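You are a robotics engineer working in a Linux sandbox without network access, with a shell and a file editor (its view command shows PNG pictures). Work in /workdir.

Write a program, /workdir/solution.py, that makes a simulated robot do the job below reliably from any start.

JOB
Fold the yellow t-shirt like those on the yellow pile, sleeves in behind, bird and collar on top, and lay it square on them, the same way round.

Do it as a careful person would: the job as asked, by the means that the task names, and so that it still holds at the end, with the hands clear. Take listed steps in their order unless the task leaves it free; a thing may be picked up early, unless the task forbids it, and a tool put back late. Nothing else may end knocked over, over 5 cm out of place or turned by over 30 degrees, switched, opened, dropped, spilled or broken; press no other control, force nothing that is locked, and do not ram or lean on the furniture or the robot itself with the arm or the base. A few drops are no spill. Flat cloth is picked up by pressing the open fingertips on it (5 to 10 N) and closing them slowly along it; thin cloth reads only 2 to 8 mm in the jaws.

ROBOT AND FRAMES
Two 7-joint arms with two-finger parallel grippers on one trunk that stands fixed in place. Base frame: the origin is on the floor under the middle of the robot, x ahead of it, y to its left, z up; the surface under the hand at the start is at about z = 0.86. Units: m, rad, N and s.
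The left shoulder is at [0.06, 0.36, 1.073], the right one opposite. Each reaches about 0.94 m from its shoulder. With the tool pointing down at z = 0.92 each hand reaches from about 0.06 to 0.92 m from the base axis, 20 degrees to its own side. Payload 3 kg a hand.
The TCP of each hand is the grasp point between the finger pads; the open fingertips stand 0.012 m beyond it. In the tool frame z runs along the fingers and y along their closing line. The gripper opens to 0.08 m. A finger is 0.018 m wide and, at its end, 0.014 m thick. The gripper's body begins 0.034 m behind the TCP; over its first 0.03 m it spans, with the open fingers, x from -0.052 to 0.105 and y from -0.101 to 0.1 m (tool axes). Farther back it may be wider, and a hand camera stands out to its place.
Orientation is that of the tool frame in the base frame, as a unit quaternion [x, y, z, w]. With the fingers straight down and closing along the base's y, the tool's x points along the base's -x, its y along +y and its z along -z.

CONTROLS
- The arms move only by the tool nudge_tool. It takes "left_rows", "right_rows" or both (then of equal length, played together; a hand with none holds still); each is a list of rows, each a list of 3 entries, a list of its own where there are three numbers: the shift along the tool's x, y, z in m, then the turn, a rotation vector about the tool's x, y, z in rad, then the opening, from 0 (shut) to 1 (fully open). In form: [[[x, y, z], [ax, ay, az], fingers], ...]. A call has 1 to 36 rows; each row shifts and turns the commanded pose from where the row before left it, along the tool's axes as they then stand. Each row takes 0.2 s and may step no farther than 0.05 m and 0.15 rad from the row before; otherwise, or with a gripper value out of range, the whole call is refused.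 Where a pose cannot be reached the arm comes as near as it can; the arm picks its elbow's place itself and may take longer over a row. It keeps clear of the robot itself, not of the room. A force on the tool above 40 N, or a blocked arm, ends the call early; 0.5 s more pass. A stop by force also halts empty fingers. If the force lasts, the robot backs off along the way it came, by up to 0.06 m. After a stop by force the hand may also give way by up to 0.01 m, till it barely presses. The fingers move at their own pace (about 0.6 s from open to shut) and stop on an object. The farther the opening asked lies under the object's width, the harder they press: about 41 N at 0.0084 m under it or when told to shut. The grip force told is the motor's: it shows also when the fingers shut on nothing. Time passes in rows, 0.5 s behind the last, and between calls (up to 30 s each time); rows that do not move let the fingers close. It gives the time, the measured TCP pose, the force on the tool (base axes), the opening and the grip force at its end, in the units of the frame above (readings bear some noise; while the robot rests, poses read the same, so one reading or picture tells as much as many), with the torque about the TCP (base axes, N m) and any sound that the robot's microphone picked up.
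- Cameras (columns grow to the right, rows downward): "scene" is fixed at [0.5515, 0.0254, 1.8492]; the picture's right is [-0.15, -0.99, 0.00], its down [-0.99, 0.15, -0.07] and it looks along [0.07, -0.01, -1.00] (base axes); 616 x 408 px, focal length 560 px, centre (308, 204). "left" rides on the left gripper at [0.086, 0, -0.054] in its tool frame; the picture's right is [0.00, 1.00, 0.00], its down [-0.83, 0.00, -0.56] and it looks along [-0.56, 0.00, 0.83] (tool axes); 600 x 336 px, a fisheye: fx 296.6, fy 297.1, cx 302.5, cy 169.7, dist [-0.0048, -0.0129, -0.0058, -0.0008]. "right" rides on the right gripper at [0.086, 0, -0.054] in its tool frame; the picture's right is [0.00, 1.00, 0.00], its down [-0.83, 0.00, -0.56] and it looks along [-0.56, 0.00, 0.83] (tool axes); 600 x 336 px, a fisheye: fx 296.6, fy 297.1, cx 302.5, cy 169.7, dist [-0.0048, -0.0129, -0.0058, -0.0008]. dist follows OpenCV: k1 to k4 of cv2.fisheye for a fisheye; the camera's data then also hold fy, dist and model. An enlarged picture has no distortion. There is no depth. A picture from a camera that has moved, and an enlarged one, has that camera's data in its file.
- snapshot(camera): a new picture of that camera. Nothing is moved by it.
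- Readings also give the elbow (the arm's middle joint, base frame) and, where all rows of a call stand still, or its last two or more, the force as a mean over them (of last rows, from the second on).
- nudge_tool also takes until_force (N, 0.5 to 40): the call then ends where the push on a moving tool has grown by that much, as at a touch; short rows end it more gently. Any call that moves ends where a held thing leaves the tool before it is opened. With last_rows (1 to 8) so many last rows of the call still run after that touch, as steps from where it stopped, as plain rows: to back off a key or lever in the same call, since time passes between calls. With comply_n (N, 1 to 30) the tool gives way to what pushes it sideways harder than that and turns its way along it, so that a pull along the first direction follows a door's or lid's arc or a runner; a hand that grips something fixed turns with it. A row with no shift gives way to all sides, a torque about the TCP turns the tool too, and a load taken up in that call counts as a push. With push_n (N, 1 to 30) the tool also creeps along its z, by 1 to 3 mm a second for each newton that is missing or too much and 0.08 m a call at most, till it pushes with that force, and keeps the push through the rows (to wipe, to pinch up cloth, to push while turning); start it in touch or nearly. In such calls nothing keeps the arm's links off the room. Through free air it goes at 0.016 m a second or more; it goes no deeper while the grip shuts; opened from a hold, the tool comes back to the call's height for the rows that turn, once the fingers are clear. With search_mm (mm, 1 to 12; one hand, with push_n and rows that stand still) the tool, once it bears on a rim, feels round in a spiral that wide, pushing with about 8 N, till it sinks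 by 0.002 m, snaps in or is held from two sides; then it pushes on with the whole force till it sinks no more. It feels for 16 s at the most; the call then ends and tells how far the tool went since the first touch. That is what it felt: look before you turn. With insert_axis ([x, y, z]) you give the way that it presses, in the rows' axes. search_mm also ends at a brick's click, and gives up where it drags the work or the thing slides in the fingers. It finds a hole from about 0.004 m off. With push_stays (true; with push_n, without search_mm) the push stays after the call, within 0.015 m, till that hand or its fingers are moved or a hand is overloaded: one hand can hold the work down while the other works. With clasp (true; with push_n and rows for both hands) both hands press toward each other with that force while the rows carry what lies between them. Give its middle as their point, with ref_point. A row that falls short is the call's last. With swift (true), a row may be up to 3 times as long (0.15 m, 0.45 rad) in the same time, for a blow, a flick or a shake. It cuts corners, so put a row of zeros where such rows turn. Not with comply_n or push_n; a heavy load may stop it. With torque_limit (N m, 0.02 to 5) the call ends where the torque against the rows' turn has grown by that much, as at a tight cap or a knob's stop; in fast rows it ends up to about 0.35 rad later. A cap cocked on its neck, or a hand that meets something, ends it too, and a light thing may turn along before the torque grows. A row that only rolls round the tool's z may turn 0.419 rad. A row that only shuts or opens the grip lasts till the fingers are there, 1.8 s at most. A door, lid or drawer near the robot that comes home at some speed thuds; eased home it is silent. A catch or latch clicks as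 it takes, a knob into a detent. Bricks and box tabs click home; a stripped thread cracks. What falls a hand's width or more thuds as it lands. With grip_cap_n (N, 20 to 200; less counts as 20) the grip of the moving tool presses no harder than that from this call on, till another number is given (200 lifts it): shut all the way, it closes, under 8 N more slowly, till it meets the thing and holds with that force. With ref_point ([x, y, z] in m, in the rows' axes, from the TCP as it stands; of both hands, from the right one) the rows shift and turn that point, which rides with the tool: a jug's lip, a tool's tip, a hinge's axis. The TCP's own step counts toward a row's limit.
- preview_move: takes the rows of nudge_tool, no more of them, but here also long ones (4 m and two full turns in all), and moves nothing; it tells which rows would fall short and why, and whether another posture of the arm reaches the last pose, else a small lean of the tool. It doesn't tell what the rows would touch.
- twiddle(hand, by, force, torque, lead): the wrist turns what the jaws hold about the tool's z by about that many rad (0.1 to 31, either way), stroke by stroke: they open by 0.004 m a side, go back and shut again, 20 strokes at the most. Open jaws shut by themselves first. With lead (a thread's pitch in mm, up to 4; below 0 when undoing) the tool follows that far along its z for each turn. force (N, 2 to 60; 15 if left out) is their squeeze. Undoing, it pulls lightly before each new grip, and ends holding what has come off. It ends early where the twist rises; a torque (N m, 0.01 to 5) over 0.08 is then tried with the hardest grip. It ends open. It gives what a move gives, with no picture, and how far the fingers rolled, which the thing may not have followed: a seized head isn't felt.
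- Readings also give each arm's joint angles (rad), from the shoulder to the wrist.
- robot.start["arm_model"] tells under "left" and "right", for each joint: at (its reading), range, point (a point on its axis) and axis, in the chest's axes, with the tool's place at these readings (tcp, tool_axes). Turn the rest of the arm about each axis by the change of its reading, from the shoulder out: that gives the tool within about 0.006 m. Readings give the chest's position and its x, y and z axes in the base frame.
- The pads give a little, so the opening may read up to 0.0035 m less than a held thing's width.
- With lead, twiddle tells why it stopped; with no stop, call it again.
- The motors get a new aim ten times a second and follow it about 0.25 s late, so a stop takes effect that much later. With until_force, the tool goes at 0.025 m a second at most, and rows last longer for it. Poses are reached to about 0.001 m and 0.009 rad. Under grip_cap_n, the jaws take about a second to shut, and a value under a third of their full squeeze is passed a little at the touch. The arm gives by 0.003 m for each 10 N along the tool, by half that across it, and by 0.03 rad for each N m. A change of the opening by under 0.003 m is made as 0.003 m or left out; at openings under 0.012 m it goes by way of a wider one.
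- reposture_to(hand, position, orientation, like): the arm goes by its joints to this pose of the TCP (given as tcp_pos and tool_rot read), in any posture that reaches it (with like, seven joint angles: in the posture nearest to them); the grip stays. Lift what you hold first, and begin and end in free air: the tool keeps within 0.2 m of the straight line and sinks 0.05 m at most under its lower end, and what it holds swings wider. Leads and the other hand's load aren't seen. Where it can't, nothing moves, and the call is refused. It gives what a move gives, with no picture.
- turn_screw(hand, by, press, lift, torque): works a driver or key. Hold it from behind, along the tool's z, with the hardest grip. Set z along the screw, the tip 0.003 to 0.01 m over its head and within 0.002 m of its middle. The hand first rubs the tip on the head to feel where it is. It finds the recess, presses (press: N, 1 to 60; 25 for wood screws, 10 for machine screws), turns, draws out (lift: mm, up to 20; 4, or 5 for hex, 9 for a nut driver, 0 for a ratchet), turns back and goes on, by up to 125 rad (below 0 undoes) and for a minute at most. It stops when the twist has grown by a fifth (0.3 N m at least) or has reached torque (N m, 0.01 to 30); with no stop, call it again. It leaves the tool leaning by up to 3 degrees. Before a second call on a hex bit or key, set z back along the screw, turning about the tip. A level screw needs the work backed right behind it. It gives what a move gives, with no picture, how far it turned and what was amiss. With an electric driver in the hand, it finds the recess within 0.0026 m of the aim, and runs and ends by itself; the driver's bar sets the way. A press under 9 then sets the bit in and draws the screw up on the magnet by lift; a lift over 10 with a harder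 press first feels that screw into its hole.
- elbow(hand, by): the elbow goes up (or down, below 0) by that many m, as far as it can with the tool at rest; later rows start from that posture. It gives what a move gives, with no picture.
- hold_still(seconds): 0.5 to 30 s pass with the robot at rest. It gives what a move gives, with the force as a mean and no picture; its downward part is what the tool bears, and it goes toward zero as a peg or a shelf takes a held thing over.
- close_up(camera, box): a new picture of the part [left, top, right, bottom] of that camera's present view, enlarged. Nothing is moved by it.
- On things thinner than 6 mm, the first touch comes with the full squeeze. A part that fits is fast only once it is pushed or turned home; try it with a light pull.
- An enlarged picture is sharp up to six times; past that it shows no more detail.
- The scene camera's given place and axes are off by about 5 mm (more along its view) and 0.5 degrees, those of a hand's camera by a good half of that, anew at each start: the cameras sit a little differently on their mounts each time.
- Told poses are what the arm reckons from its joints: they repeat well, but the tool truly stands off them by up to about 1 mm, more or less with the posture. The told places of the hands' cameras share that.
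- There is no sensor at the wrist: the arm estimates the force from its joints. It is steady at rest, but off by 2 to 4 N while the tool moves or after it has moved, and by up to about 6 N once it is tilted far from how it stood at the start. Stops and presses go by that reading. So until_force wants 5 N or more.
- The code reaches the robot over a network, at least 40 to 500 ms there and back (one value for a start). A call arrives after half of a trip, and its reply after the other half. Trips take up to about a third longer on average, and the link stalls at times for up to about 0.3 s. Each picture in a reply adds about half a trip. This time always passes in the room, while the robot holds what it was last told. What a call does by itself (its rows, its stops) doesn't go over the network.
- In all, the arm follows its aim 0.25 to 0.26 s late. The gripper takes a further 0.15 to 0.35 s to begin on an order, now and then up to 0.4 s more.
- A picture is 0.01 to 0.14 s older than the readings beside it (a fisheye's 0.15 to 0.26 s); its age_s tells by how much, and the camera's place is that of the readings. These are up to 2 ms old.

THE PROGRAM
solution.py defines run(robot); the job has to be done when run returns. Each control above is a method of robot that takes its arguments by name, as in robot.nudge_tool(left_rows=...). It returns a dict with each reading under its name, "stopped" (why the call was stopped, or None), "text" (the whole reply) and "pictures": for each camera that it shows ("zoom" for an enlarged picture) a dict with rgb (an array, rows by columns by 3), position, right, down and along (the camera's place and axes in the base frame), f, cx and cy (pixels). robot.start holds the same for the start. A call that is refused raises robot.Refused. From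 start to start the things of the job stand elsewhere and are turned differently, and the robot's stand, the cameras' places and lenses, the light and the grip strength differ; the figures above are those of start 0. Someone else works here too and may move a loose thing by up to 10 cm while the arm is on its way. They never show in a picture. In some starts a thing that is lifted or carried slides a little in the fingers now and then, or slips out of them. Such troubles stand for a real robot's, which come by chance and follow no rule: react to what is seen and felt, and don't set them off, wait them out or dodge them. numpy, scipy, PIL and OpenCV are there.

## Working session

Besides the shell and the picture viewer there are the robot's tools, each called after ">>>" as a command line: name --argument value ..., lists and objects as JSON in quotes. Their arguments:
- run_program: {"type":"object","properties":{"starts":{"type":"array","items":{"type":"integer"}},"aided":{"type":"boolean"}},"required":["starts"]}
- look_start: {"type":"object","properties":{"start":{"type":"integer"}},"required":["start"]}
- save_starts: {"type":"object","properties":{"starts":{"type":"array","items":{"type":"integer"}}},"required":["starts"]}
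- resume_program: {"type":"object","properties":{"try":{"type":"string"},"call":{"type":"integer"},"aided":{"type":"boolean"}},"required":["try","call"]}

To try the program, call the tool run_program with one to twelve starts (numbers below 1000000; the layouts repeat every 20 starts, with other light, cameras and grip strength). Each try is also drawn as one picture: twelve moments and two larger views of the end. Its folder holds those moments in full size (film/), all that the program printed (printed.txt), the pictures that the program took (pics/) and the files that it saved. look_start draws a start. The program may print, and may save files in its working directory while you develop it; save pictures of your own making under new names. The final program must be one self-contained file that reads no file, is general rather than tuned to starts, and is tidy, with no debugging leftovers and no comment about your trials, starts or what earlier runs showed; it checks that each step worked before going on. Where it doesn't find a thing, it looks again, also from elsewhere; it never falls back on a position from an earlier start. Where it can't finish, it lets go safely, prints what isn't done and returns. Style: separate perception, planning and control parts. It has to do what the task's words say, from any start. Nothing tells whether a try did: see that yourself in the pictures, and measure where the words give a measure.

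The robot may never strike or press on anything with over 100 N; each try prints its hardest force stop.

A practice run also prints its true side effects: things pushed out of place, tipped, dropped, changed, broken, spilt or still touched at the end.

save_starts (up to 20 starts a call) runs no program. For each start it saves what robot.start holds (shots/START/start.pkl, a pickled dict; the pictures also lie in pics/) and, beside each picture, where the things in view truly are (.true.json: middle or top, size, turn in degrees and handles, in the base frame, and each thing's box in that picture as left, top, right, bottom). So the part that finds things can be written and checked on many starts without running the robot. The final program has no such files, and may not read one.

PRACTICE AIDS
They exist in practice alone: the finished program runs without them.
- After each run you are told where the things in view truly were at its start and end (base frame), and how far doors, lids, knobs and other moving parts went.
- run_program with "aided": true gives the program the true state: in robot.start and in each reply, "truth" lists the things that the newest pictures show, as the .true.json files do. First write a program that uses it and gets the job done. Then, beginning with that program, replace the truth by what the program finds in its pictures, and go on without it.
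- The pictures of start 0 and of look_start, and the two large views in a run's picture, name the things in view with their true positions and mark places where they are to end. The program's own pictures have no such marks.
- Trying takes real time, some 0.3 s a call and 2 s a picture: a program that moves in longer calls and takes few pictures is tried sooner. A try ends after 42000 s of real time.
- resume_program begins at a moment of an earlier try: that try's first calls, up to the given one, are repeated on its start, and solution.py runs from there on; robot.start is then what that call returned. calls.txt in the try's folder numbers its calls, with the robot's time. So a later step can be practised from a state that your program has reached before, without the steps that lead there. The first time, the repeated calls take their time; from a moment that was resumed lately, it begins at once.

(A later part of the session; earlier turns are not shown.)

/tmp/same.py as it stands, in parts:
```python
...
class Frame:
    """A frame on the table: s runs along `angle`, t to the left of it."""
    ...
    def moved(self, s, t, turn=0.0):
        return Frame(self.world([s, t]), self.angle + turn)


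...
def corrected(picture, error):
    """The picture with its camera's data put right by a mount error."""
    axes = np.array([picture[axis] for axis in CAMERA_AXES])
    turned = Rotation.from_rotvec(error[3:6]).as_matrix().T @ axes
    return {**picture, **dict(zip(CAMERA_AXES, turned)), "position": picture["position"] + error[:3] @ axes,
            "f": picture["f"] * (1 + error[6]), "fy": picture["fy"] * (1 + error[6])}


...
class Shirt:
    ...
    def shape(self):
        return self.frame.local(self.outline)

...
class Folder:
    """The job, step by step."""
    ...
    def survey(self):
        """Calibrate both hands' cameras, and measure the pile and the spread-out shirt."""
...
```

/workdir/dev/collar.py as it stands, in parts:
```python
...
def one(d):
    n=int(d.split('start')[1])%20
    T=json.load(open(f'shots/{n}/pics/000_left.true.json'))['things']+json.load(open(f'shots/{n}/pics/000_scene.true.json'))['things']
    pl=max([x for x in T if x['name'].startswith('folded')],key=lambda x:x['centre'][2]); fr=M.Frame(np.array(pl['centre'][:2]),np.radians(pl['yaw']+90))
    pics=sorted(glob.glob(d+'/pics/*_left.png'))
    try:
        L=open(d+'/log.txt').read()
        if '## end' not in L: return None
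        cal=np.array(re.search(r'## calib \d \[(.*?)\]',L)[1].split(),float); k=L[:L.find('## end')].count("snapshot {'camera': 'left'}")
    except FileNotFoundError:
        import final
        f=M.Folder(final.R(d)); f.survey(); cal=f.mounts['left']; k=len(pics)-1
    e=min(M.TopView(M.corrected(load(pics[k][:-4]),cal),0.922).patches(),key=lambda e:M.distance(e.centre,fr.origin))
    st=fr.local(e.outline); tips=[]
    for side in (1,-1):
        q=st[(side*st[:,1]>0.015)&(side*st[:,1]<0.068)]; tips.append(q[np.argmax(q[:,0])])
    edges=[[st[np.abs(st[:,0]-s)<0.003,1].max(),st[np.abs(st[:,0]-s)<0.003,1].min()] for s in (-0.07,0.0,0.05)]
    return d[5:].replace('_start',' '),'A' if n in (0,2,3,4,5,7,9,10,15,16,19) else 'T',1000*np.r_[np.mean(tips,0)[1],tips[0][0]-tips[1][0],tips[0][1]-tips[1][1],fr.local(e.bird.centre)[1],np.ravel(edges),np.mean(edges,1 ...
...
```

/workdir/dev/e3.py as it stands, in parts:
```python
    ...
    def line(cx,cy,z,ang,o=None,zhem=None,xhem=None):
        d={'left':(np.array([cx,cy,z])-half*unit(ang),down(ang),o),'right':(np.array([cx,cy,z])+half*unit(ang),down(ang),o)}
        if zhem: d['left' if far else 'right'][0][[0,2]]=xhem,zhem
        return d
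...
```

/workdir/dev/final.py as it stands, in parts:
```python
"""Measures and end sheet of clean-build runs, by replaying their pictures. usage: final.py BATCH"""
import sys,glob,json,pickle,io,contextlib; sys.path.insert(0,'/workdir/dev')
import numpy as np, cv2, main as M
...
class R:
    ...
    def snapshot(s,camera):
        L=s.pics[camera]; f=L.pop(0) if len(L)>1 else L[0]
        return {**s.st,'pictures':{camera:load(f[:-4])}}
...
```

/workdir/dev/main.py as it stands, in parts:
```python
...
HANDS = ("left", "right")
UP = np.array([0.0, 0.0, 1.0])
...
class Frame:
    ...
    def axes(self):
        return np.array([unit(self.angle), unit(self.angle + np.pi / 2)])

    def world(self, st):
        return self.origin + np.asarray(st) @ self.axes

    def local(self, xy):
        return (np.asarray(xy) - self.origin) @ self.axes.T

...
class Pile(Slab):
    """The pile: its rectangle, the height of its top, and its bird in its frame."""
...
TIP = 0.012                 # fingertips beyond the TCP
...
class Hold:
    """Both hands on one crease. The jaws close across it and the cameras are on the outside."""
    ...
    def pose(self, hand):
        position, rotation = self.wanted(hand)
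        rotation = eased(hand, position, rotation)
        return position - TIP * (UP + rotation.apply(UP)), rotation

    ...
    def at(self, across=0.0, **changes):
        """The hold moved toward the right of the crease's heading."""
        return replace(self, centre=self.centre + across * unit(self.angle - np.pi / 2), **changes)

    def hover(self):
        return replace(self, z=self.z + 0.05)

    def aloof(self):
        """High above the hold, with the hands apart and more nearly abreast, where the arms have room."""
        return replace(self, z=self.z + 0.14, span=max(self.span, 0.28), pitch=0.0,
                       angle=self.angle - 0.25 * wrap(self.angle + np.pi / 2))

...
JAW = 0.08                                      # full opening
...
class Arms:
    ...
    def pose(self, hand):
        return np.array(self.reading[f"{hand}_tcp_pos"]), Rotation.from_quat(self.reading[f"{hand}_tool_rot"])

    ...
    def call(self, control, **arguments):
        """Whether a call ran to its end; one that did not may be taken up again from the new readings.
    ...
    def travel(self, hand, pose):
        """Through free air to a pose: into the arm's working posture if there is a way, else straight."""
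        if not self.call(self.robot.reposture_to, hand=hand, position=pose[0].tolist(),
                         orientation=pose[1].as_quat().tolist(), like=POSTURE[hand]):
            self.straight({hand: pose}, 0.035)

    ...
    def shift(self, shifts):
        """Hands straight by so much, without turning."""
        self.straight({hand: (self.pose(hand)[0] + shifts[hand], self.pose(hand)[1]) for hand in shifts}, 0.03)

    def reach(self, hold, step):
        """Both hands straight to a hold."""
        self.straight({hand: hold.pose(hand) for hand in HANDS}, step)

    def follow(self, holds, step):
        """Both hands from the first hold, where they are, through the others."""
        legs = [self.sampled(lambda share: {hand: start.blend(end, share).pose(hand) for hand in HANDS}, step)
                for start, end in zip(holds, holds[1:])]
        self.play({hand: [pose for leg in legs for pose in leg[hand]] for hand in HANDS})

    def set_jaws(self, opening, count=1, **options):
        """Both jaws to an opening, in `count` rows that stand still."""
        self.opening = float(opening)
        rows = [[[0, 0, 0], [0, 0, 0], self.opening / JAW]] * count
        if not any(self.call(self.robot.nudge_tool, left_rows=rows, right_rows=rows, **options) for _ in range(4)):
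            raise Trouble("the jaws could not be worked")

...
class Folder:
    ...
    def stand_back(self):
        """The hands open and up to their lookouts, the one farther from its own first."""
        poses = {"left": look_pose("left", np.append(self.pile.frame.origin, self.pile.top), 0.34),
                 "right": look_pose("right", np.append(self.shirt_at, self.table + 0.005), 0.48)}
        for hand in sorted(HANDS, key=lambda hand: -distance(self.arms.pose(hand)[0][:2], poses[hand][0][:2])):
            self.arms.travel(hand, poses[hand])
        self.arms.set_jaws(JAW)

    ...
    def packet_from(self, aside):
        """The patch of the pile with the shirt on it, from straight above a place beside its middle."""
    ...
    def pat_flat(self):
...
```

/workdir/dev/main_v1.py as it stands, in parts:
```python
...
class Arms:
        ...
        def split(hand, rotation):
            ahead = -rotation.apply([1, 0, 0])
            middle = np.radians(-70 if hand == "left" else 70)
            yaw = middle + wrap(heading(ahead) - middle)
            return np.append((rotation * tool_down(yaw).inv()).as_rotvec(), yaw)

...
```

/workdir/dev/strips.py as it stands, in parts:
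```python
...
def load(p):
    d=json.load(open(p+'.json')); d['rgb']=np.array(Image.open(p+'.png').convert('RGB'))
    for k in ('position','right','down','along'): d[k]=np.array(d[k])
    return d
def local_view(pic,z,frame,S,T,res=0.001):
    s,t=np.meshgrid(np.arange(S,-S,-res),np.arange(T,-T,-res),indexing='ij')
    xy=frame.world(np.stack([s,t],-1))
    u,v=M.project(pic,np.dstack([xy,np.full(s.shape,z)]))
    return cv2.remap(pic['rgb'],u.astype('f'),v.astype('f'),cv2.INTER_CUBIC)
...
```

```bash
cd /workdir && cat > /tmp/lay.py <<'EOF'
import sys,glob,json; sys.path.insert(0,'/workdir/dev')
import numpy as np, cv2, main as M, final as F
from strips import load, local_view
ims=[]
for st,side in ((275,1),(269,1),(289,1),(265,-1),(278,1)):
    d=f'runs/030_start{st}'; n=st%20; f=M.Folder(F.R(d)); f.survey()
    T=json.load(open(f'shots/{n}/pics/000_left.true.json'))['things']+json.load(open(f'shots/{n}/pics/000_scene.true.json'))['things']
    pl=max([x for x in T if x['name'].startswith('folded')],key=lambda x:x['centre'][2]); fr=M.Frame(np.array(pl['centre'][:2]),np.radians(pl['yaw']+90))
    P=[M.corrected(load(p[:-4]),f.mounts['left']) for p in sorted(glob.glob(d+'/pics/*_left.png'))[-3:]]
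    c=0.0003; sub=fr.moved(0,side*0.0815)
    im=local_view(P[1 if side>0 else 0],0.922,sub,0.11,0.045,c)[...,::-1].copy()
    if im.shape[0]<im.shape[1]: print('shape',im.shape)
    h,w=im.shape[:2]
    for k in range(-4,5):
        x=int(w/2+k*0.01/c)
        for y in range(0,h,100): cv2.line(im,(x,y),(x,y+14),(255,255,255) if k==0 else (255,0,0),1)
    cv2.putText(im,str(st),(2,30),0,0.7,(255,255,0),2); ims.append(im)
cv2.imwrite('/tmp/l.png',np.hstack(ims))
EOF
python /tmp/lay.py
```

```text
(no output)
```

View /tmp/l.png

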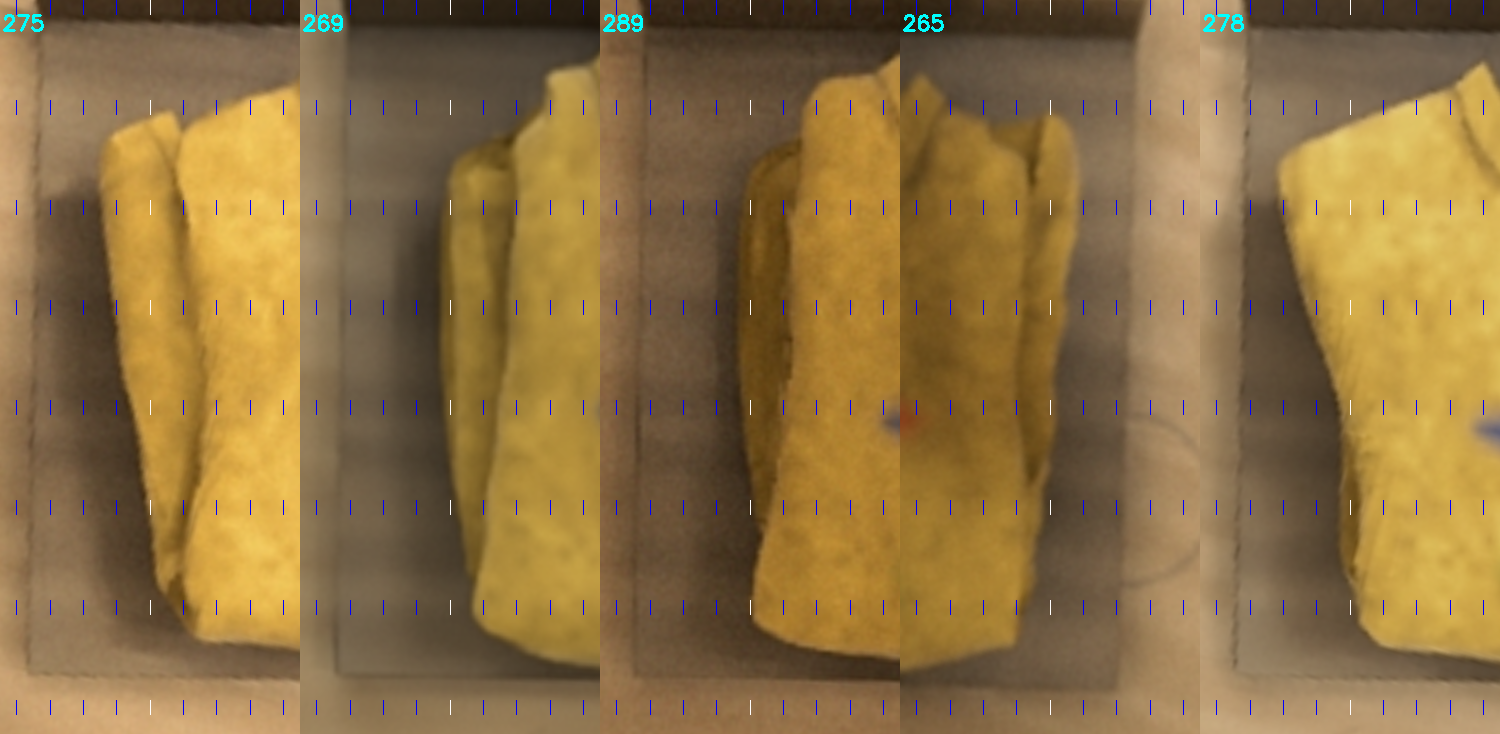

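```bash
cd /workdir && ls -la --time-style=full-iso dev | sort -k6,7 | awk '{print $6,$7,$5,$9}' | cut -c1-19,30- ; ls runs | sed 's/_start.*//' | sort | uniq -c | tr '\n' ' '; echo; cat dev/variants.py | head -80; cat dev/mkresume.py; cat dev/resume.py | head -80
```

```text
   
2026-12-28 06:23:42 2754 lib0.py
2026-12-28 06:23:42 1994 e1.py
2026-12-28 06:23:42 4096 ..
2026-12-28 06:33:38 686 mont.py
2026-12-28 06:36:22 4821 lib1.py
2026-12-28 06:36:22 2068 e2.py
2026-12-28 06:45:48 5299 e3.py
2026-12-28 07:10:12 797 col.py
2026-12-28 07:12:39 1457 t1.py
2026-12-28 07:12:48 660 fake.py
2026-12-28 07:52:11 118 build.sh
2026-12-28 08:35:48 606 crop.py
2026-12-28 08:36:33 1287 strips.py
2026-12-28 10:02:13 25512 main_v1.py
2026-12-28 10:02:13 4291 wrap_v1.py
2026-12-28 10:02:13 1270 t2.py
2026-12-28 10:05:15 1036 t3.py
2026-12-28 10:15:28 1666 t4.py
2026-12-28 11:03:51 1717 t5.py
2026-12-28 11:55:25 536 starts.py
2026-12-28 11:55:25 1392 summ.py
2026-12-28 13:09:14 592 hang.py
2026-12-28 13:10:41 1971 hangtab.py
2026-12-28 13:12:14 1845 endtab.py
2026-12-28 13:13:30 39372 main_v2.py
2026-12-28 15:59:00 39317 main_v3.py
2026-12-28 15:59:00 7214 wrap.py
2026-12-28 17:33:13 1712 ends.py
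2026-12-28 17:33:55 540 seg122.py
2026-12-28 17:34:10 879 px.py
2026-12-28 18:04:45 916 expo.py
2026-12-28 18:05:46 41575 main_v4.py
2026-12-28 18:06:50 1898 gain.py
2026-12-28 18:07:32 1244 twoviews.py
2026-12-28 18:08:41 2213 lookout.py
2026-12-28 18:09:12 817 seenin.py
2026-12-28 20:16:32 1295 looks.py
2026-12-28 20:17:07 408 cachelooks.py
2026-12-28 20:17:42 6053418 looks.pkl
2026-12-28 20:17:43 1833 fittest.py
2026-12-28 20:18:42 1822 fittest2.py
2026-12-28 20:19:42 781 seqtest.py
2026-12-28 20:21:50 42731 main_v5.py
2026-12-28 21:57:43 954 needpitch.py
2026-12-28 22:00:35 43465 main_try.py
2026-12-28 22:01:40 1032 mkresume.py
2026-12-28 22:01:44 40707 state.py
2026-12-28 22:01:44 1159 resume.py
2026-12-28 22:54:48 15 variants.py
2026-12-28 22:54:48 2586 replay.py
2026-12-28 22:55:03 2717 trace.py
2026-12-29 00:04:20 2476 square.py
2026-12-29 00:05:22 44237 main_relay.py
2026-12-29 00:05:22 4003 final.py
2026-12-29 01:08:13 2038 collar.py
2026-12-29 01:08:52 660 hangpics.py
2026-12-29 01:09:50 43646 main_v6.py
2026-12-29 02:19:02 43780 main_v7.py
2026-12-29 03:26:23 4096 .
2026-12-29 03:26:23 43780 main_v8.py
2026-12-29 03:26:46 43986 main.py
      1 002       1 003       4 004       5 005       6 006      12 007      10 008       8 009      10 010      12 011      12 012      12 013      12 014      12 015      12 016      12 022      12 023       1 024      12 025      12 026      12 027      12 028      12 029      10 030 
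_VARIANTS = {}
"""Builds solution.py that goes on from the lifted waist pinch of a clean-build try. usage: mkresume.py RUN"""
import sys,io,contextlib,pickle,base64,zlib; sys.path.insert(0,'/workdir/dev')
import numpy as np, main as M, final
f=M.Folder(final.R('runs/'+sys.argv[1])); f.survey()
while True:
    sh=f.look(); sides=M.open_sides(sh,f.pile)
    if not sides: break
    f.fold_side(sh,sides)
p=f.pile; q=f.pattern
state=dict(mounts={h:f.mounts[h].tolist() for h in M.HANDS},pile=[p.frame.origin.tolist(),float(p.frame.angle),float(p.length),float(p.width),float(p.top),p.bird.tolist(),p.bird_centre.tolist(),float(p.bird_area)],
  pattern=[q.outline.tolist(),q.bird.tolist(),q.bird_centre.tolist(),float(q.bird_area)],shirt=[sh.frame.origin.tolist(),float(sh.frame.angle),sh.outline.tolist()])
blob=base64.b85encode(zlib.compress(pickle.dumps(state))).decode()
print(M.waist_pinch(sh,p,f.table))
open('dev/state.py','w').write('import pickle as _p, base64 as _b, zlib as _z\n_STATE = _p.loads(_z.decompress(_b.b85decode(%r)))\n'%blob)

def _restore(robot):
    f = Folder(robot); A = np.array; S = _STATE
    f.mounts = {h: A(v) for h, v in S['mounts'].items()}
    p = S['pile']; f.pile = Pile(Frame(A(p[0]), p[1]), p[2], p[3], p[4], A(p[5]), A(p[6]), p[7])
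    q = S['pattern']; f.pattern = Pattern(A(q[0]), A(q[1]), A(q[2]), q[3])
    s = S['shirt']; shirt = Shirt(f.pattern, Frame(A(s[0]), s[1]), A(s[2])); f.shape = shirt.shape; f.shirt_at = shirt.outline.mean(0)
    return f, shirt
def _real_run(robot):
    f, shirt = _restore(robot); arms = f.arms; arms.opening = 0.0
    note('widths', [arms.reading[h + '_gripper_width'] for h in HANDS])
    def both(name):
        for h in HANDS: _shot(f, h, name + '_' + h)
    def pinch(hold, opening, least, shirt):
        both('first')
        arms.follow([hold.hover(), hold.at(z=hold.z + 0.008)], 0.02)
        arms.slide(opening + 0.008, PINCH_N)
        both('spread')
        arms.slide(0.0, PINCH_N)
        arms.reach(hold.hover(), 0.015)
        both('second')
        note('pinched', [arms.reading[h + '_gripper_width'] for h in HANDS])
        return opening + 0.008
    f.pinch = pinch
    f.stack(shirt); f.pat_flat(); f.inspect()
```

```bash
cd /workdir && diff dev/main_relay.py dev/main_v6.py | head -150; tail -25 runs/030_start275/calls.txt | cut -c1-200; cat dev/collar.py | head -50
```

```text
362c362
< HEM_IN, TOP_IN = 0.005, 0.008   # of a side crease from the pile's edge; it rolls outward while the shirt hangs
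---
> HEM_IN, TOP_IN = 0.004, 0.008   # of a side crease from the pile's edge; it rolls outward while the shirt hangs
536c536
< def stacking_fold(start, lower_length, pile, opening, aside=0.0):
---
> def stacking_fold(start, lower_length, pile, opening):
545,547c545,547
<         return replace(end, centre=end.centre + (1 - np.sin(swing)) * np.array([reach, aside]) @ pile.frame.axes,
<                        z=pile.top + 0.022 + (hang - 0.035) * np.cos(swing), span=start.span - SLACK * (1 - spread),
<                        lean=start.lean + TOE_IN * (1 - 0.4 * spread), pitch=min(PITCH, 0.8 * swing))
---
>         return end.at(-reach * (1 - np.sin(swing)), z=pile.top + 0.022 + (hang - 0.035) * np.cos(swing),
>                       span=start.span - SLACK * (1 - spread), lean=start.lean + TOE_IN * (1 - 0.4 * spread),
>                       pitch=min(PITCH, 0.8 * swing))
572c572
< EMPTY, TWO_LAYERS, FOUR_LAYERS = 0.001, 0.002, 0.0044           # what the shut jaws read
---
> EMPTY, TWO_LAYERS, FOUR_LAYERS = 0.001, 0.002, 0.004            # what the shut jaws read
579d578
< SKEW_OK = 0.008
838,839c837,838
<         if arms.least_width() < 0.75 * least:
<             raise Trouble("the fingers do not get all of the cloth")
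---
>         if arms.least_width() < EMPTY:
>             raise Trouble("the fingers do not get the cloth")
842,844c841,844
<     def drape(self, holds):
<         """From the first hold, where the hands are, down to the last."""
<         if self.arms.least_width() < EMPTY:
---
>     def drape(self, holds, opening):
>         """From the first hold, where the hands are, down to the last; let go, and draw the fingers off the crease."""
>         arms, end = self.arms, holds[-1]
>         if arms.least_width() < EMPTY:
846,851c846,847
<         self.arms.follow(holds[:-2], 0.024)
<         self.arms.follow(holds[-3:], 0.016)
< 
<     def release(self, end, opening):
<         """Let go at the end of a drape, and draw the fingers off the crease."""
<         arms = self.arms
---
>         arms.follow(holds[:-2], 0.024)
>         arms.follow(holds[-3:], 0.016)
882,883c878
<         self.drape([fold.lift[-1], *fold.drape])
<         self.release(fold.drape[-1], opening)
---
>         self.drape([fold.lift[-1], *fold.drape], opening)
893,894c888,890
<         for _ in range(3):
<             here, seen = fold.lift[-1], self.glimpse_pile()
---
>         here = fold.lift[-1]
>         for _ in range(2):
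>             seen = self.glimpse_pile()
906,916c902
<         self.drape(fold.drape)
<         aside = 0.0
<         for _ in range(2):
<             skew = self.skew()
<             if abs(skew) < SKEW_OK:
<                 break
<             aside -= skew
<             laid, fold = fold, stacking_fold(start, lower_length, self.pile, opening, aside)
<             arms.follow([*laid.drape[::-1], fold.drape[0]], 0.02)
<             self.drape(fold.drape)
<         self.release(fold.drape[-1], opening)
---
>         self.drape(fold.drape, opening)
110 180.3 s nudge_tool
111 181.8 s nudge_tool
112 183.8 s nudge_tool
113 185.9 s nudge_tool
114 187.0 s nudge_tool
115 189.3 s nudge_tool
116 190.5 s nudge_tool
117 191.5 s nudge_tool
118 192.4 s nudge_tool
119 194.8 s nudge_tool
120 196.0 s nudge_tool
121 196.9 s nudge_tool
122 197.9 s nudge_tool
123 200.3 s nudge_tool
124 201.4 s nudge_tool
125 203.4 s nudge_tool
126 206.3 s reposture_to
127 209.6 s reposture_to
128 210.8 s nudge_tool
129 213.2 s reposture_to
130 213.2 s snapshot
131 214.8 s reposture_to
132 214.8 s snapshot
133 216.3 s reposture_to
134 216.3 s snapshot
"""Collar tips of the end states. usage: collar.py BATCH..."""
import sys,glob,re,json; sys.path.insert(0,'dev')
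import numpy as np, cv2, main as M
from strips import load
from multiprocessing import Pool
def one(d):
    n=int(d.split('start')[1])%20
    T=json.load(open(f'shots/{n}/pics/000_left.true.json'))['things']+json.load(open(f'shots/{n}/pics/000_scene.true.json'))['things']
    pl=max([x for x in T if x['name'].startswith('folded')],key=lambda x:x['centre'][2]); fr=M.Frame(np.array(pl['centre'][:2]),np.radians(pl['yaw']+90))
    pics=sorted(glob.glob(d+'/pics/*_left.png'))
    try:
        L=open(d+'/log.txt').read()
        if '## end' not in L: return None
        cal=np.array(re.search(r'## calib \d \[(.*?)\]',L)[1].split(),float); k=L[:L.find('## end')].count("snapshot {'camera': 'left'}")
    except FileNotFoundError:
        import final
        f=M.Folder(final.R(d)); f.survey(); cal=f.mounts['left']; k=len(pics)-1
    e=min(M.TopView(M.corrected(load(pics[k][:-4]),cal),0.922).patches(),key=lambda e:M.distance(e.centre,fr.origin))
    st=fr.local(e.outline); tips=[]
    for side in (1,-1):
        q=st[(side*st[:,1]>0.015)&(side*st[:,1]<0.068)]; tips.append(q[np.argmax(q[:,0])])
    edges=[[st[np.abs(st[:,0]-s)<0.003,1].max(),st[np.abs(st[:,0]-s)<0.003,1].min()] for s in (-0.07,0.0,0.05)]
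    return d[5:].replace('_start',' '),'A' if n in (0,2,3,4,5,7,9,10,15,16,19) else 'T',1000*np.r_[np.mean(tips,0)[1],tips[0][0]-tips[1][0],tips[0][1]-tips[1][1],fr.local(e.bird.centre)[1],np.ravel(edges),np.mean(edges,1)]
if __name__=='__main__':
  for run in sys.argv[1:]:
    R=[r for r in Pool(2).map(one,sorted(glob.glob(f'runs/{run}_start*'),key=lambda d:int(d.split('start')[1]))) if r]
    f=lambda a:' '.join('%4d'%round(x) for x in a)
    print(' '*11+'neck  ds  gap bird | fold l r  mid l r  top l r | centres')
    for r in R: print(r[0].ljust(8),r[1],f(r[2]))
    for k in 'AT':
        a=[r[2] for r in R if r[1]==k]
        if a: print('mean    ',k,f(np.mean(a,0)),' sd neck %.1f'%np.std(a,0)[0])
```

```bash
cd /workdir && cp solution.py dev/final_v9.py && python dev/mkresume.py 030_start275 && cat > dev/x_head.py <<'EOF'
def _restore(robot):
    f = Folder(robot); A = np.array; S = _STATE
    f.mounts = {h: A(v) for h, v in S['mounts'].items()}
    p = S['pile']; f.pile = Pile(Frame(A(p[0]), p[1]), p[2], p[3], p[4], A(p[5]), A(p[6]), p[7])
    f.shirt_at = A(S['shirt'][2]).mean(0)
    return f
def _pics(f):
    f.stand_back()
    for a in (-1, 1, 0):
        f.packet_from(a * f.pile.width / 2)
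def _drag(f, s, shift, force, opening=0.04):
    arms, pile = f.arms, f.pile
    hold = Hold(pile.frame.world([s, -shift / 2]), pile.frame.angle - np.pi / 2, span=0.115, z=pile.top + 0.028, lean=0.26)
    above = hold.at(z=hold.z + 0.028)
    for hand in HANDS:
        arms.travel(hand, above.aloof().pose(hand))
    arms.opening = opening
    arms.follow([above.aloof(), above], 0.03)
    arms.reach(hold, 0.025)
    arms.set_jaws(opening, 9, push_n=force)
    arms.set_jaws(opening, 9, push_n=force)
    print('pressed', [(np.round(arms.pose(h)[0][2] - TIP - pile.top, 4), arms.reading[h + '_wrist_force']) for h in HANDS])
    step = np.append(pile.frame.axes[1] * shift, 0) / 8
    rows = {f'{h}_rows': [[arms.pose(h)[1].inv().apply(step).tolist(), [0, 0, 0], opening / JAW]] * 8 for h in HANDS}
    arms.call(f.robot.nudge_tool, push_n=force, **rows)
    print('dragged', [(np.round(arms.pose(h)[0][2] - TIP - pile.top, 4), arms.reading[h + '_wrist_force']) for h in HANDS])
    arms.shift({h: 0.035 * UP for h in HANDS})
    arms.reach(above.aloof(), 0.03)
EOF
cat > dev/x.py <<'EOF'
def run(robot):
    f = _restore(robot)
    _drag(f, 0.04, 0.016, 5)
    _pics(f)
EOF
cat dev/main.py dev/state.py dev/x_head.py dev/x.py > solution.py && python -c "import solution"
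```

```text
(Hold(centre=array([ 0.63787218, -0.13200814]), angle=-2.3784094572052936, span=0.12024410344673116, z=0.868, lean=0.13, pitch=0.0), np.float64(0.16786613376767553))
```

>>> resume_program --try "030_start275" --call 134

```text
start 275: the program ran to its end; ended at 249 s after 18 calls; force stops 0; side effects: none; picture: runs/031_start275/film.png
truly, at the start (base frame, m): yellow t-shirt middle [0.642, -0.18, 0.862], its own corners (two of the hem, then the upper outer ends) [[0.451, -0.058, 0.862], [0.47, -0.326, 0.865], [0.744, -0.382, 0.863], [0.715, 0.035, 0.863]], the middle of its top edge [0.803, -0.168, 0.862], 100% lying open; folded yellow t-shirt middle [0.59, 0.274, 0.898], turned -77.0 degrees; folded yellow t-shirt middle [0.598, 0.285, 0.878], turned -79.0 degrees; shirt pile board middle [0.599, 0.281, 0.881], turned -78.0 degrees
truly, at the end (base frame, m): yellow t-shirt middle [0.582, 0.277, 0.921], its own corners (two of the hem, then the upper outer ends) [[0.639, 0.378, 0.914], [0.667, 0.263, 0.925], [0.619, 0.293, 0.926], [0.63, 0.268, 0.927]], the middle of its top edge [0.674, 0.287, 0.929], 30% lying open; folded yellow t-shirt middle [0.59, 0.274, 0.898], turned -77.0 degrees; folded yellow t-shirt middle [0.598, 0.285, 0.878], turned -79.0 degrees; shirt pile board middle [0.599, 0.281, 0.881], turned -78.0 degrees; separated paint bottle middle [0.88, 0.25, 0.908], turned 90.0 degrees; separated paint bottle middle [0.88, 0.18, 0.908], turned 90.0 degrees; blunt pencil middle [0.851, 0.35, 0.864], turned -84.0 degrees; blunt pencil middle [0.851, 0.39, 0.864], turned -87.0 degrees; blunt pencil middle [0.851, 0.43, 0.864], turned -90.0 degrees; airbrush colour cup middle [0.88, 0.07, 0.876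], turned 90.0 degrees; airbrush colour cup middle [0.88, 0.01, 0.876], turned 90.0 degrees
truly, parts that move: painting bench top far left drawer slides from 0 (shut) to 601 (open) mm: 0 at the start, 0 to 0 on the way, 0 at the end; ultrasonic run key slides from 0 (shut) to 4 (open) mm: -0 at the start, -0 to -0 on the way, -0 at the end; painting bench top left drawer slides from 0 (shut) to 601 (open) mm: 0 at the start, 0 to 0 on the way, 0 at the end; painting bench bottom left drawer slides from 0 (shut) to 601 (open) mm: 0 at the start, 0 to 0 on the way, 0 at the end; paint shaker cup turns from 0 (shut) to 360 (open) degrees: -0 at the start, -0 to -0 on the way, -0 at the end; shavings drawer slides from 0 (shut) to 78 (open) mm: 0 at the start, 0 to 0 on the way, 0 at the end
pressed [(np.float64(0.013), [-0.4, 1.0, 3.6]), (np.float64(0.011), [0.1, -0.6, 4.5])]
dragged [(np.float64(0.0109), [0.5, -4.8, 8.0]), (np.float64(0.0113), [0.8, -2.1, 3.5])]
```

```bash
cd /workdir && cat > dev/xv.py <<'EOF'
"""Before/after sheet of resumed tries. usage: xv.py BASE RUN..."""
import sys,glob,json; sys.path.insert(0,'/workdir/dev')
import numpy as np, cv2, main as M, final as F
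from strips import load, local_view
base='runs/'+sys.argv[1]; n=int(base.split('start')[1])%20
f=M.Folder(F.R(base)); f.survey()
T=json.load(open(f'shots/{n}/pics/000_left.true.json'))['things']+json.load(open(f'shots/{n}/pics/000_scene.true.json'))['things']
pl=max([x for x in T if x['name'].startswith('folded')],key=lambda x:x['centre'][2]); fr=M.Frame(np.array(pl['centre'][:2]),np.radians(pl['yaw']+90))
ims=[]; c=0.0006
for d in [base]+['runs/'+a for a in sys.argv[2:]]:
    P=[M.corrected(load(p[:-4]),f.mounts['left']) for p in sorted(glob.glob(d+'/pics/*_left.png'))[-3:]]
    im=local_view(P[2],0.925,fr,0.12,0.12,c)[...,::-1].copy(); m=im.shape[0]/2; half=im.shape[1]//2
    rims=np.hstack([local_view(P[1],0.925,fr,0.12,0.12,c)[:,:half],local_view(P[0],0.925,fr,0.12,0.12,c)[:,half:]])[...,::-1].copy()
    for i in (im,rims):
        for a,b,col in ((0.089,0.0815,(255,255,255)),(0.114,0.1065,(0,0,255))): cv2.rectangle(i,(int(m-b/c),int(m-a/c)),(int(m+b/c),int(m+a/c)),col,1)
    cv2.putText(im,d[5:],(2,12),0,0.45,(255,255,0),1); ims.append(np.vstack([im,rims]))
cv2.imwrite('/tmp/x.png',np.hstack(ims))
EOF
python dev/xv.py 030_start275 031_start275
```

```text
(no output)
```

View /tmp/x.png

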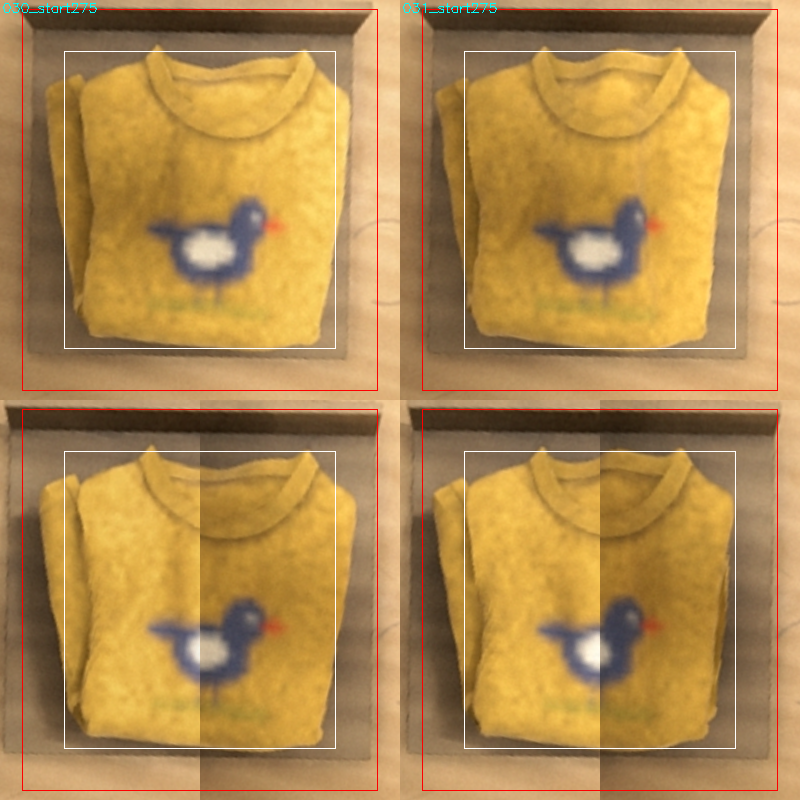

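```bash
cd /workdir && cat >> dev/x_head.py <<'EOF'
def _jog(f, s, gap, depth, opening=0.04, lean=0.0):
    arms, pile = f.arms, f.pile
    shut = Hold(pile.frame.world([s, 0]), pile.frame.angle - np.pi / 2, span=pile.width + 0.018 + 2 * gap, z=pile.top - depth, lean=lean)
    wide = replace(shut, span=shut.span + 0.07)
    for hand in HANDS:
        arms.travel(hand, wide.aloof().pose(hand))
    arms.opening = opening
    arms.follow([wide.aloof(), wide.hover()], 0.03)
    arms.follow([wide.hover(), wide], 0.02)
    arms.follow([wide, shut], 0.005)
    print('jogged', pile.width, pile.top, [(np.round(pile.frame.local(arms.pose(h)[0][:2]), 4), arms.reading[h + '_wrist_force']) for h in HANDS])
    for h in HANDS: f.robot.snapshot(camera=h)
    arms.follow([shut, wide, wide.hover()], 0.012)
    arms.follow([wide.hover(), wide.aloof()], 0.03)
EOF
cat > dev/x.py <<'EOF'
def run(robot):
    f = _restore(robot)
    _jog(f, 0.035, 0.0, 0.008)
    _pics(f)
EOF
cat dev/main.py dev/state.py dev/x_head.py dev/x.py > solution.py && python -c "import solution"
```

```text
(no output)
```

>>> resume_program --try "030_start275" --call 134

```text
start 275: the program ran to its end; ended at 244 s after 18 calls; force stops 0; side effects: none; picture: runs/032_start275/film.png
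truly, at the start (base frame, m): yellow t-shirt middle [0.642, -0.18, 0.862], its own corners (two of the hem, then the upper outer ends) [[0.451, -0.058, 0.862], [0.47, -0.326, 0.865], [0.744, -0.382, 0.863], [0.715, 0.035, 0.863]], the middle of its top edge [0.803, -0.168, 0.862], 100% lying open; folded yellow t-shirt middle [0.59, 0.274, 0.898], turned -77.0 degrees; folded yellow t-shirt middle [0.598, 0.285, 0.878], turned -79.0 degrees; shirt pile board middle [0.599, 0.281, 0.881], turned -78.0 degrees
truly, at the end (base frame, m): yellow t-shirt middle [0.584, 0.267, 0.92], its own corners (two of the hem, then the upper outer ends) [[0.644, 0.365, 0.922], [0.671, 0.247, 0.922], [0.62, 0.284, 0.923], [0.632, 0.258, 0.921]], the middle of its top edge [0.673, 0.272, 0.917], 31% lying open; folded yellow t-shirt middle [0.59, 0.274, 0.898], turned -77.0 degrees; folded yellow t-shirt middle [0.598, 0.285, 0.878], turned -79.0 degrees; shirt pile board middle [0.599, 0.281, 0.881], turned -78.0 degrees; separated paint bottle middle [0.88, 0.25, 0.908], turned 90.0 degrees; separated paint bottle middle [0.88, 0.18, 0.908], turned 90.0 degrees; blunt pencil middle [0.851, 0.35, 0.864], turned -84.0 degrees; blunt pencil middle [0.851, 0.39, 0.864], turned -87.0 degrees; blunt pencil middle [0.851, 0.43, 0.864], turned -90.0 degrees; airbrush colour cup middle [0.88, 0.07, 0.876], turned 90.0 degrees; airbrush colour cup middle [0.88, 0.01, 0.876], turned 90.0 degrees
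truly, parts that move: ultrasonic run key slides from 0 (shut) to 4 (open) mm: -0 at the start, -0 to -0 on the way, -0 at the end; paint shaker cup turns from 0 (shut) to 360 (open) degrees: -0 at the start, -0 to -0 on the way, -0 at the end
jogged 0.1584577620069189 0.9057731525582858 [(array([0.0354, 0.0884]), [-1.4, 4.4, -0.1]), (array([ 0.0355, -0.0902]), [1.5, -2.7, 0.7])]
```

```bash
cd /workdir && python dev/xv.py 030_start275 032_start275
```

```text
(no output)
```

View /tmp/x.png

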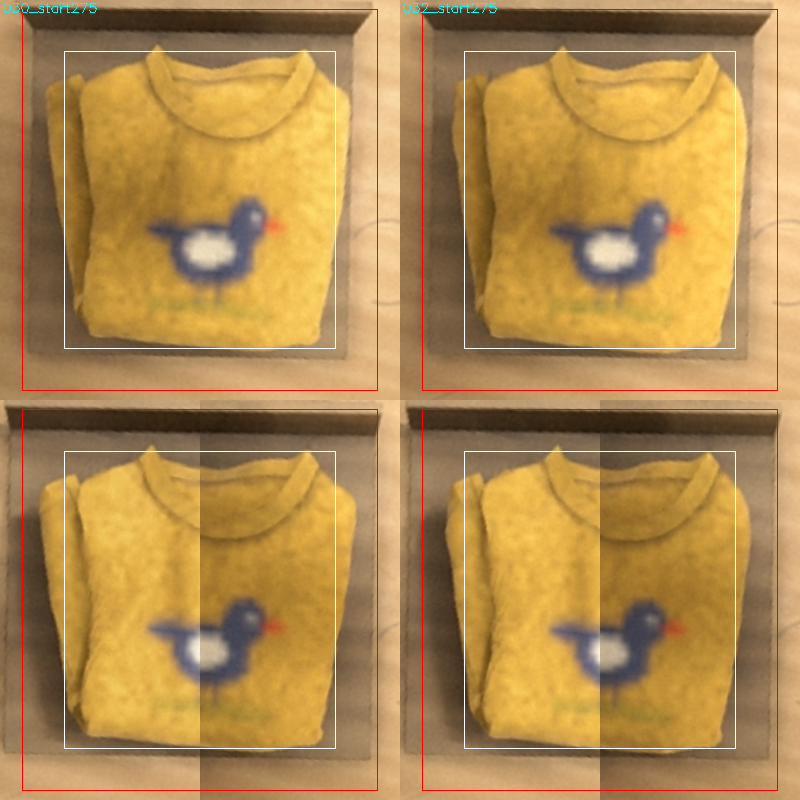

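```bash
cd /workdir && cat >> dev/x_head.py <<'EOF'
def _jog2(f, s, inward, opening=0.04, lean=0.0, rise=0.004):
    arms, pile = f.arms, f.pile
    shut = Hold(pile.frame.world([s, 0]), pile.frame.angle - np.pi / 2, span=pile.width + 0.022, z=pile.top - 0.008, lean=lean)
    wide = replace(shut, span=shut.span + 0.07)
    up = replace(shut, span=shut.span - 0.008, z=pile.top + rise)
    tight = replace(up, span=pile.width + 0.018 - 2 * inward)
    for hand in HANDS:
        arms.travel(hand, wide.aloof().pose(hand))
    arms.opening = opening
    arms.follow([wide.aloof(), wide.hover()], 0.03)
    arms.follow([wide.hover(), wide], 0.02)
    arms.follow([wide, shut, up, tight], 0.005)
    print('jogged', pile.width, pile.top, [(np.round(pile.frame.local(arms.pose(h)[0][:2]), 4), arms.reading[h + '_wrist_force']) for h in HANDS])
    for h in HANDS: f.robot.snapshot(camera=h)
    out = replace(wide, z=tight.z + 0.004)
    arms.follow([tight, out, out.hover()], 0.012)
    arms.follow([out.hover(), out.aloof()], 0.03)
EOF
cat > dev/x.py <<'EOF'
def run(robot):
    f = _restore(robot)
    _jog2(f, 0.035, 0.013)
    _pics(f)
EOF
cat dev/main.py dev/state.py dev/x_head.py dev/x.py > solution.py && python -c "import solution"
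```

```text
(no output)
```

>>> resume_program --try "030_start275" --call 134

```text
start 275: the program ran to its end; ended at 246 s after 18 calls; force stops 0; side effects: none; picture: runs/033_start275/film.png
truly, at the start (base frame, m): yellow t-shirt middle [0.642, -0.18, 0.862], its own corners (two of the hem, then the upper outer ends) [[0.451, -0.058, 0.862], [0.47, -0.326, 0.865], [0.744, -0.382, 0.863], [0.715, 0.035, 0.863]], the middle of its top edge [0.803, -0.168, 0.862], 100% lying open; folded yellow t-shirt middle [0.59, 0.274, 0.898], turned -77.0 degrees; folded yellow t-shirt middle [0.598, 0.285, 0.878], turned -79.0 degrees; shirt pile board middle [0.599, 0.281, 0.881], turned -78.0 degrees
truly, at the end (base frame, m): yellow t-shirt middle [0.583, 0.269, 0.92], its own corners (two of the hem, then the upper outer ends) [[0.646, 0.358, 0.931], [0.67, 0.25, 0.923], [0.619, 0.286, 0.924], [0.631, 0.26, 0.922]], the middle of its top edge [0.674, 0.275, 0.921], 30% lying open; folded yellow t-shirt middle [0.589, 0.275, 0.898], turned -77.0 degrees; folded yellow t-shirt middle [0.598, 0.286, 0.878], turned -80.0 degrees; shirt pile board middle [0.599, 0.281, 0.881], turned -78.0 degrees; separated paint bottle middle [0.88, 0.25, 0.908], turned 90.0 degrees; separated paint bottle middle [0.88, 0.18, 0.908], turned 90.0 degrees; blunt pencil middle [0.851, 0.35, 0.864], turned -84.0 degrees; blunt pencil middle [0.851, 0.39, 0.864], turned -87.0 degrees; blunt pencil middle [0.851, 0.43, 0.864], turned -90.0 degrees; airbrush colour cup middle [0.88, 0.07, 0.876], turned 90.0 degrees; airbrush colour cup middle [0.88, 0.01, 0.876], turned 90.0 degrees
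truly, parts that move: ultrasonic run key slides from 0 (shut) to 4 (open) mm: -0 at the start, -0 to -0 on the way, -0 at the end; paint shaker cup turns from 0 (shut) to 360 (open) degrees: -0 at the start, -0 to -0 on the way, -0 at the end
jogged 0.1584577620069189 0.9057731525582858 [(array([0.0352, 0.0749]), [-0.8, 1.3, -0.7]), (array([ 0.0337, -0.0768]), [0.0, 0.0, -0.4])]
```

```bash
cd /workdir && python dev/xv.py 030_start275 032_start275 033_start275
```

```text
(no output)
```

View /tmp/x.png

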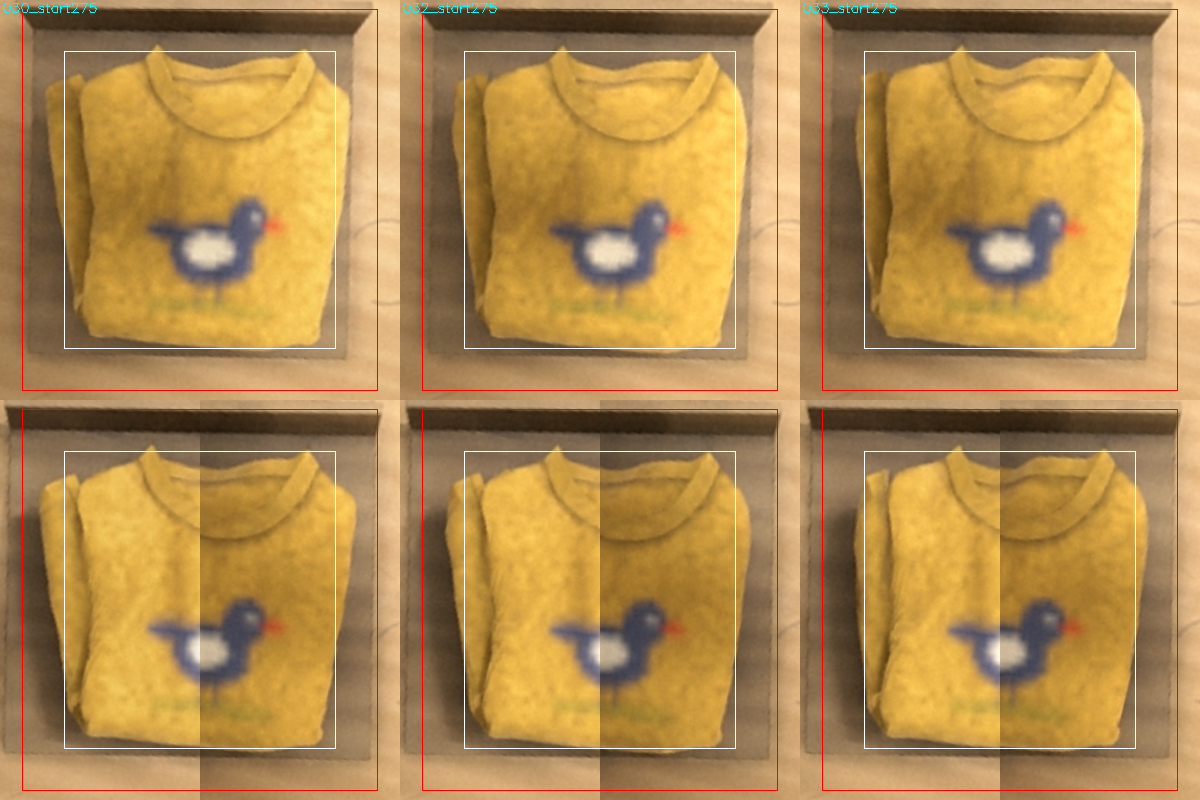

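```bash
cd /workdir && cp dev/state.py dev/state275.py && python dev/mkresume.py 030_start278 && cp dev/state.py dev/state278.py && tail -1 runs/030_start278/calls.txt && cat > dev/x.py <<'EOF'
def run(robot):
    f = _restore(robot)
    _jog2(f, 0.035, 0.013)
    f.pat_flat()
    _pics(f)
EOF
cat dev/main.py dev/state278.py dev/x_head.py dev/x.py > solution.py && python -c "import solution"
```

```text
(Hold(centre=array([ 0.61224754, -0.13408857]), angle=-0.5170107014595344, span=0.12180868050532308, z=0.868, lean=0.13, pitch=0.0), np.float64(0.16696270236440625))
135 300.2 s snapshot
```

>>> resume_program --try "030_start278" --call 135

```text
start 278: the program ran to its end; ended at 365 s after 31 calls; force stops 0; side effects: none; picture: runs/034_start278/film.png
truly, at the start (base frame, m): yellow t-shirt middle [0.635, -0.179, 0.862], its own corners (two of the hem, then the upper outer ends) [[0.804, -0.33, 0.862], [0.829, -0.062, 0.865], [0.567, 0.037, 0.863], [0.528, -0.38, 0.863]], the middle of its top edge [0.475, -0.165, 0.862], 100% lying open; folded yellow t-shirt middle [0.577, 0.3, 0.898], turned -76.0 degrees; folded yellow t-shirt middle [0.585, 0.312, 0.878], turned -78.0 degrees; shirt pile board middle [0.586, 0.308, 0.881], turned -77.0 degrees
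truly, at the end (base frame, m): yellow t-shirt middle [0.568, 0.313, 0.92], its own corners (two of the hem, then the upper outer ends) [[0.63, 0.383, 0.916], [0.655, 0.279, 0.916], [0.604, 0.309, 0.914], [0.63, 0.327, 0.924]], the middle of its top edge [0.65, 0.327, 0.91], 29% lying open; folded yellow t-shirt middle [0.575, 0.311, 0.898], turned -74.0 degrees; folded yellow t-shirt middle [0.583, 0.317, 0.878], turned -78.0 degrees; shirt pile board middle [0.586, 0.308, 0.881], turned -77.0 degrees; separated paint bottle middle [0.88, 0.25, 0.908], turned 90.0 degrees; blunt pencil middle [0.851, 0.35, 0.864], turned -84.0 degrees; blunt pencil middle [0.851, 0.39, 0.864], turned -87.0 degrees; separated paint bottle middle [0.88, 0.18, 0.908], turned 90.0 degrees; blunt pencil middle [0.851, 0.43, 0.864], turned -90.0 degrees; airbrush colour cup middle [0.88, 0.07, 0.876], turned 90.0 degrees
truly, parts that move: painting bench top far left drawer slides from 0 (shut) to 601 (open) mm: 0 at the start, 0 to 0 on the way, 0 at the end; painting bench top left drawer slides from 0 (shut) to 601 (open) mm: 0 at the start, 0 to 0 on the way, 0 at the end; ultrasonic run key slides from 0 (shut) to 4 (open) mm: -0 at the start, -0 to -0 on the way, -0 at the end; painting bench bottom left drawer slides from 0 (shut) to 601 (open) mm: 0 at the start, 0 to 0 on the way, 0 at the end; painting bench bottom far left drawer slides from 0 (shut) to 601 (open) mm: 0 at the start, 0 to 0 on the way, 0 at the end; paint shaker cup turns from 0 (shut) to 360 (open) degrees: -0 at the start, -0 to -0 on the way, -0 at the end; shavings drawer slides from 0 (shut) to 78 (open) mm: 0 at the start, 0 to 0 on the way, 0 at the end
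jogged 0.15834578435199348 0.9048582425167566 [(array([0.0343, 0.0751]), [-1.0, 0.4, -1.6]), (array([ 0.0335, -0.0756]), [2.0, -1.2, 1.6])]
```

```bash
cd /workdir && python dev/xv.py 030_start278 034_start278
```

```text
(no output)
```

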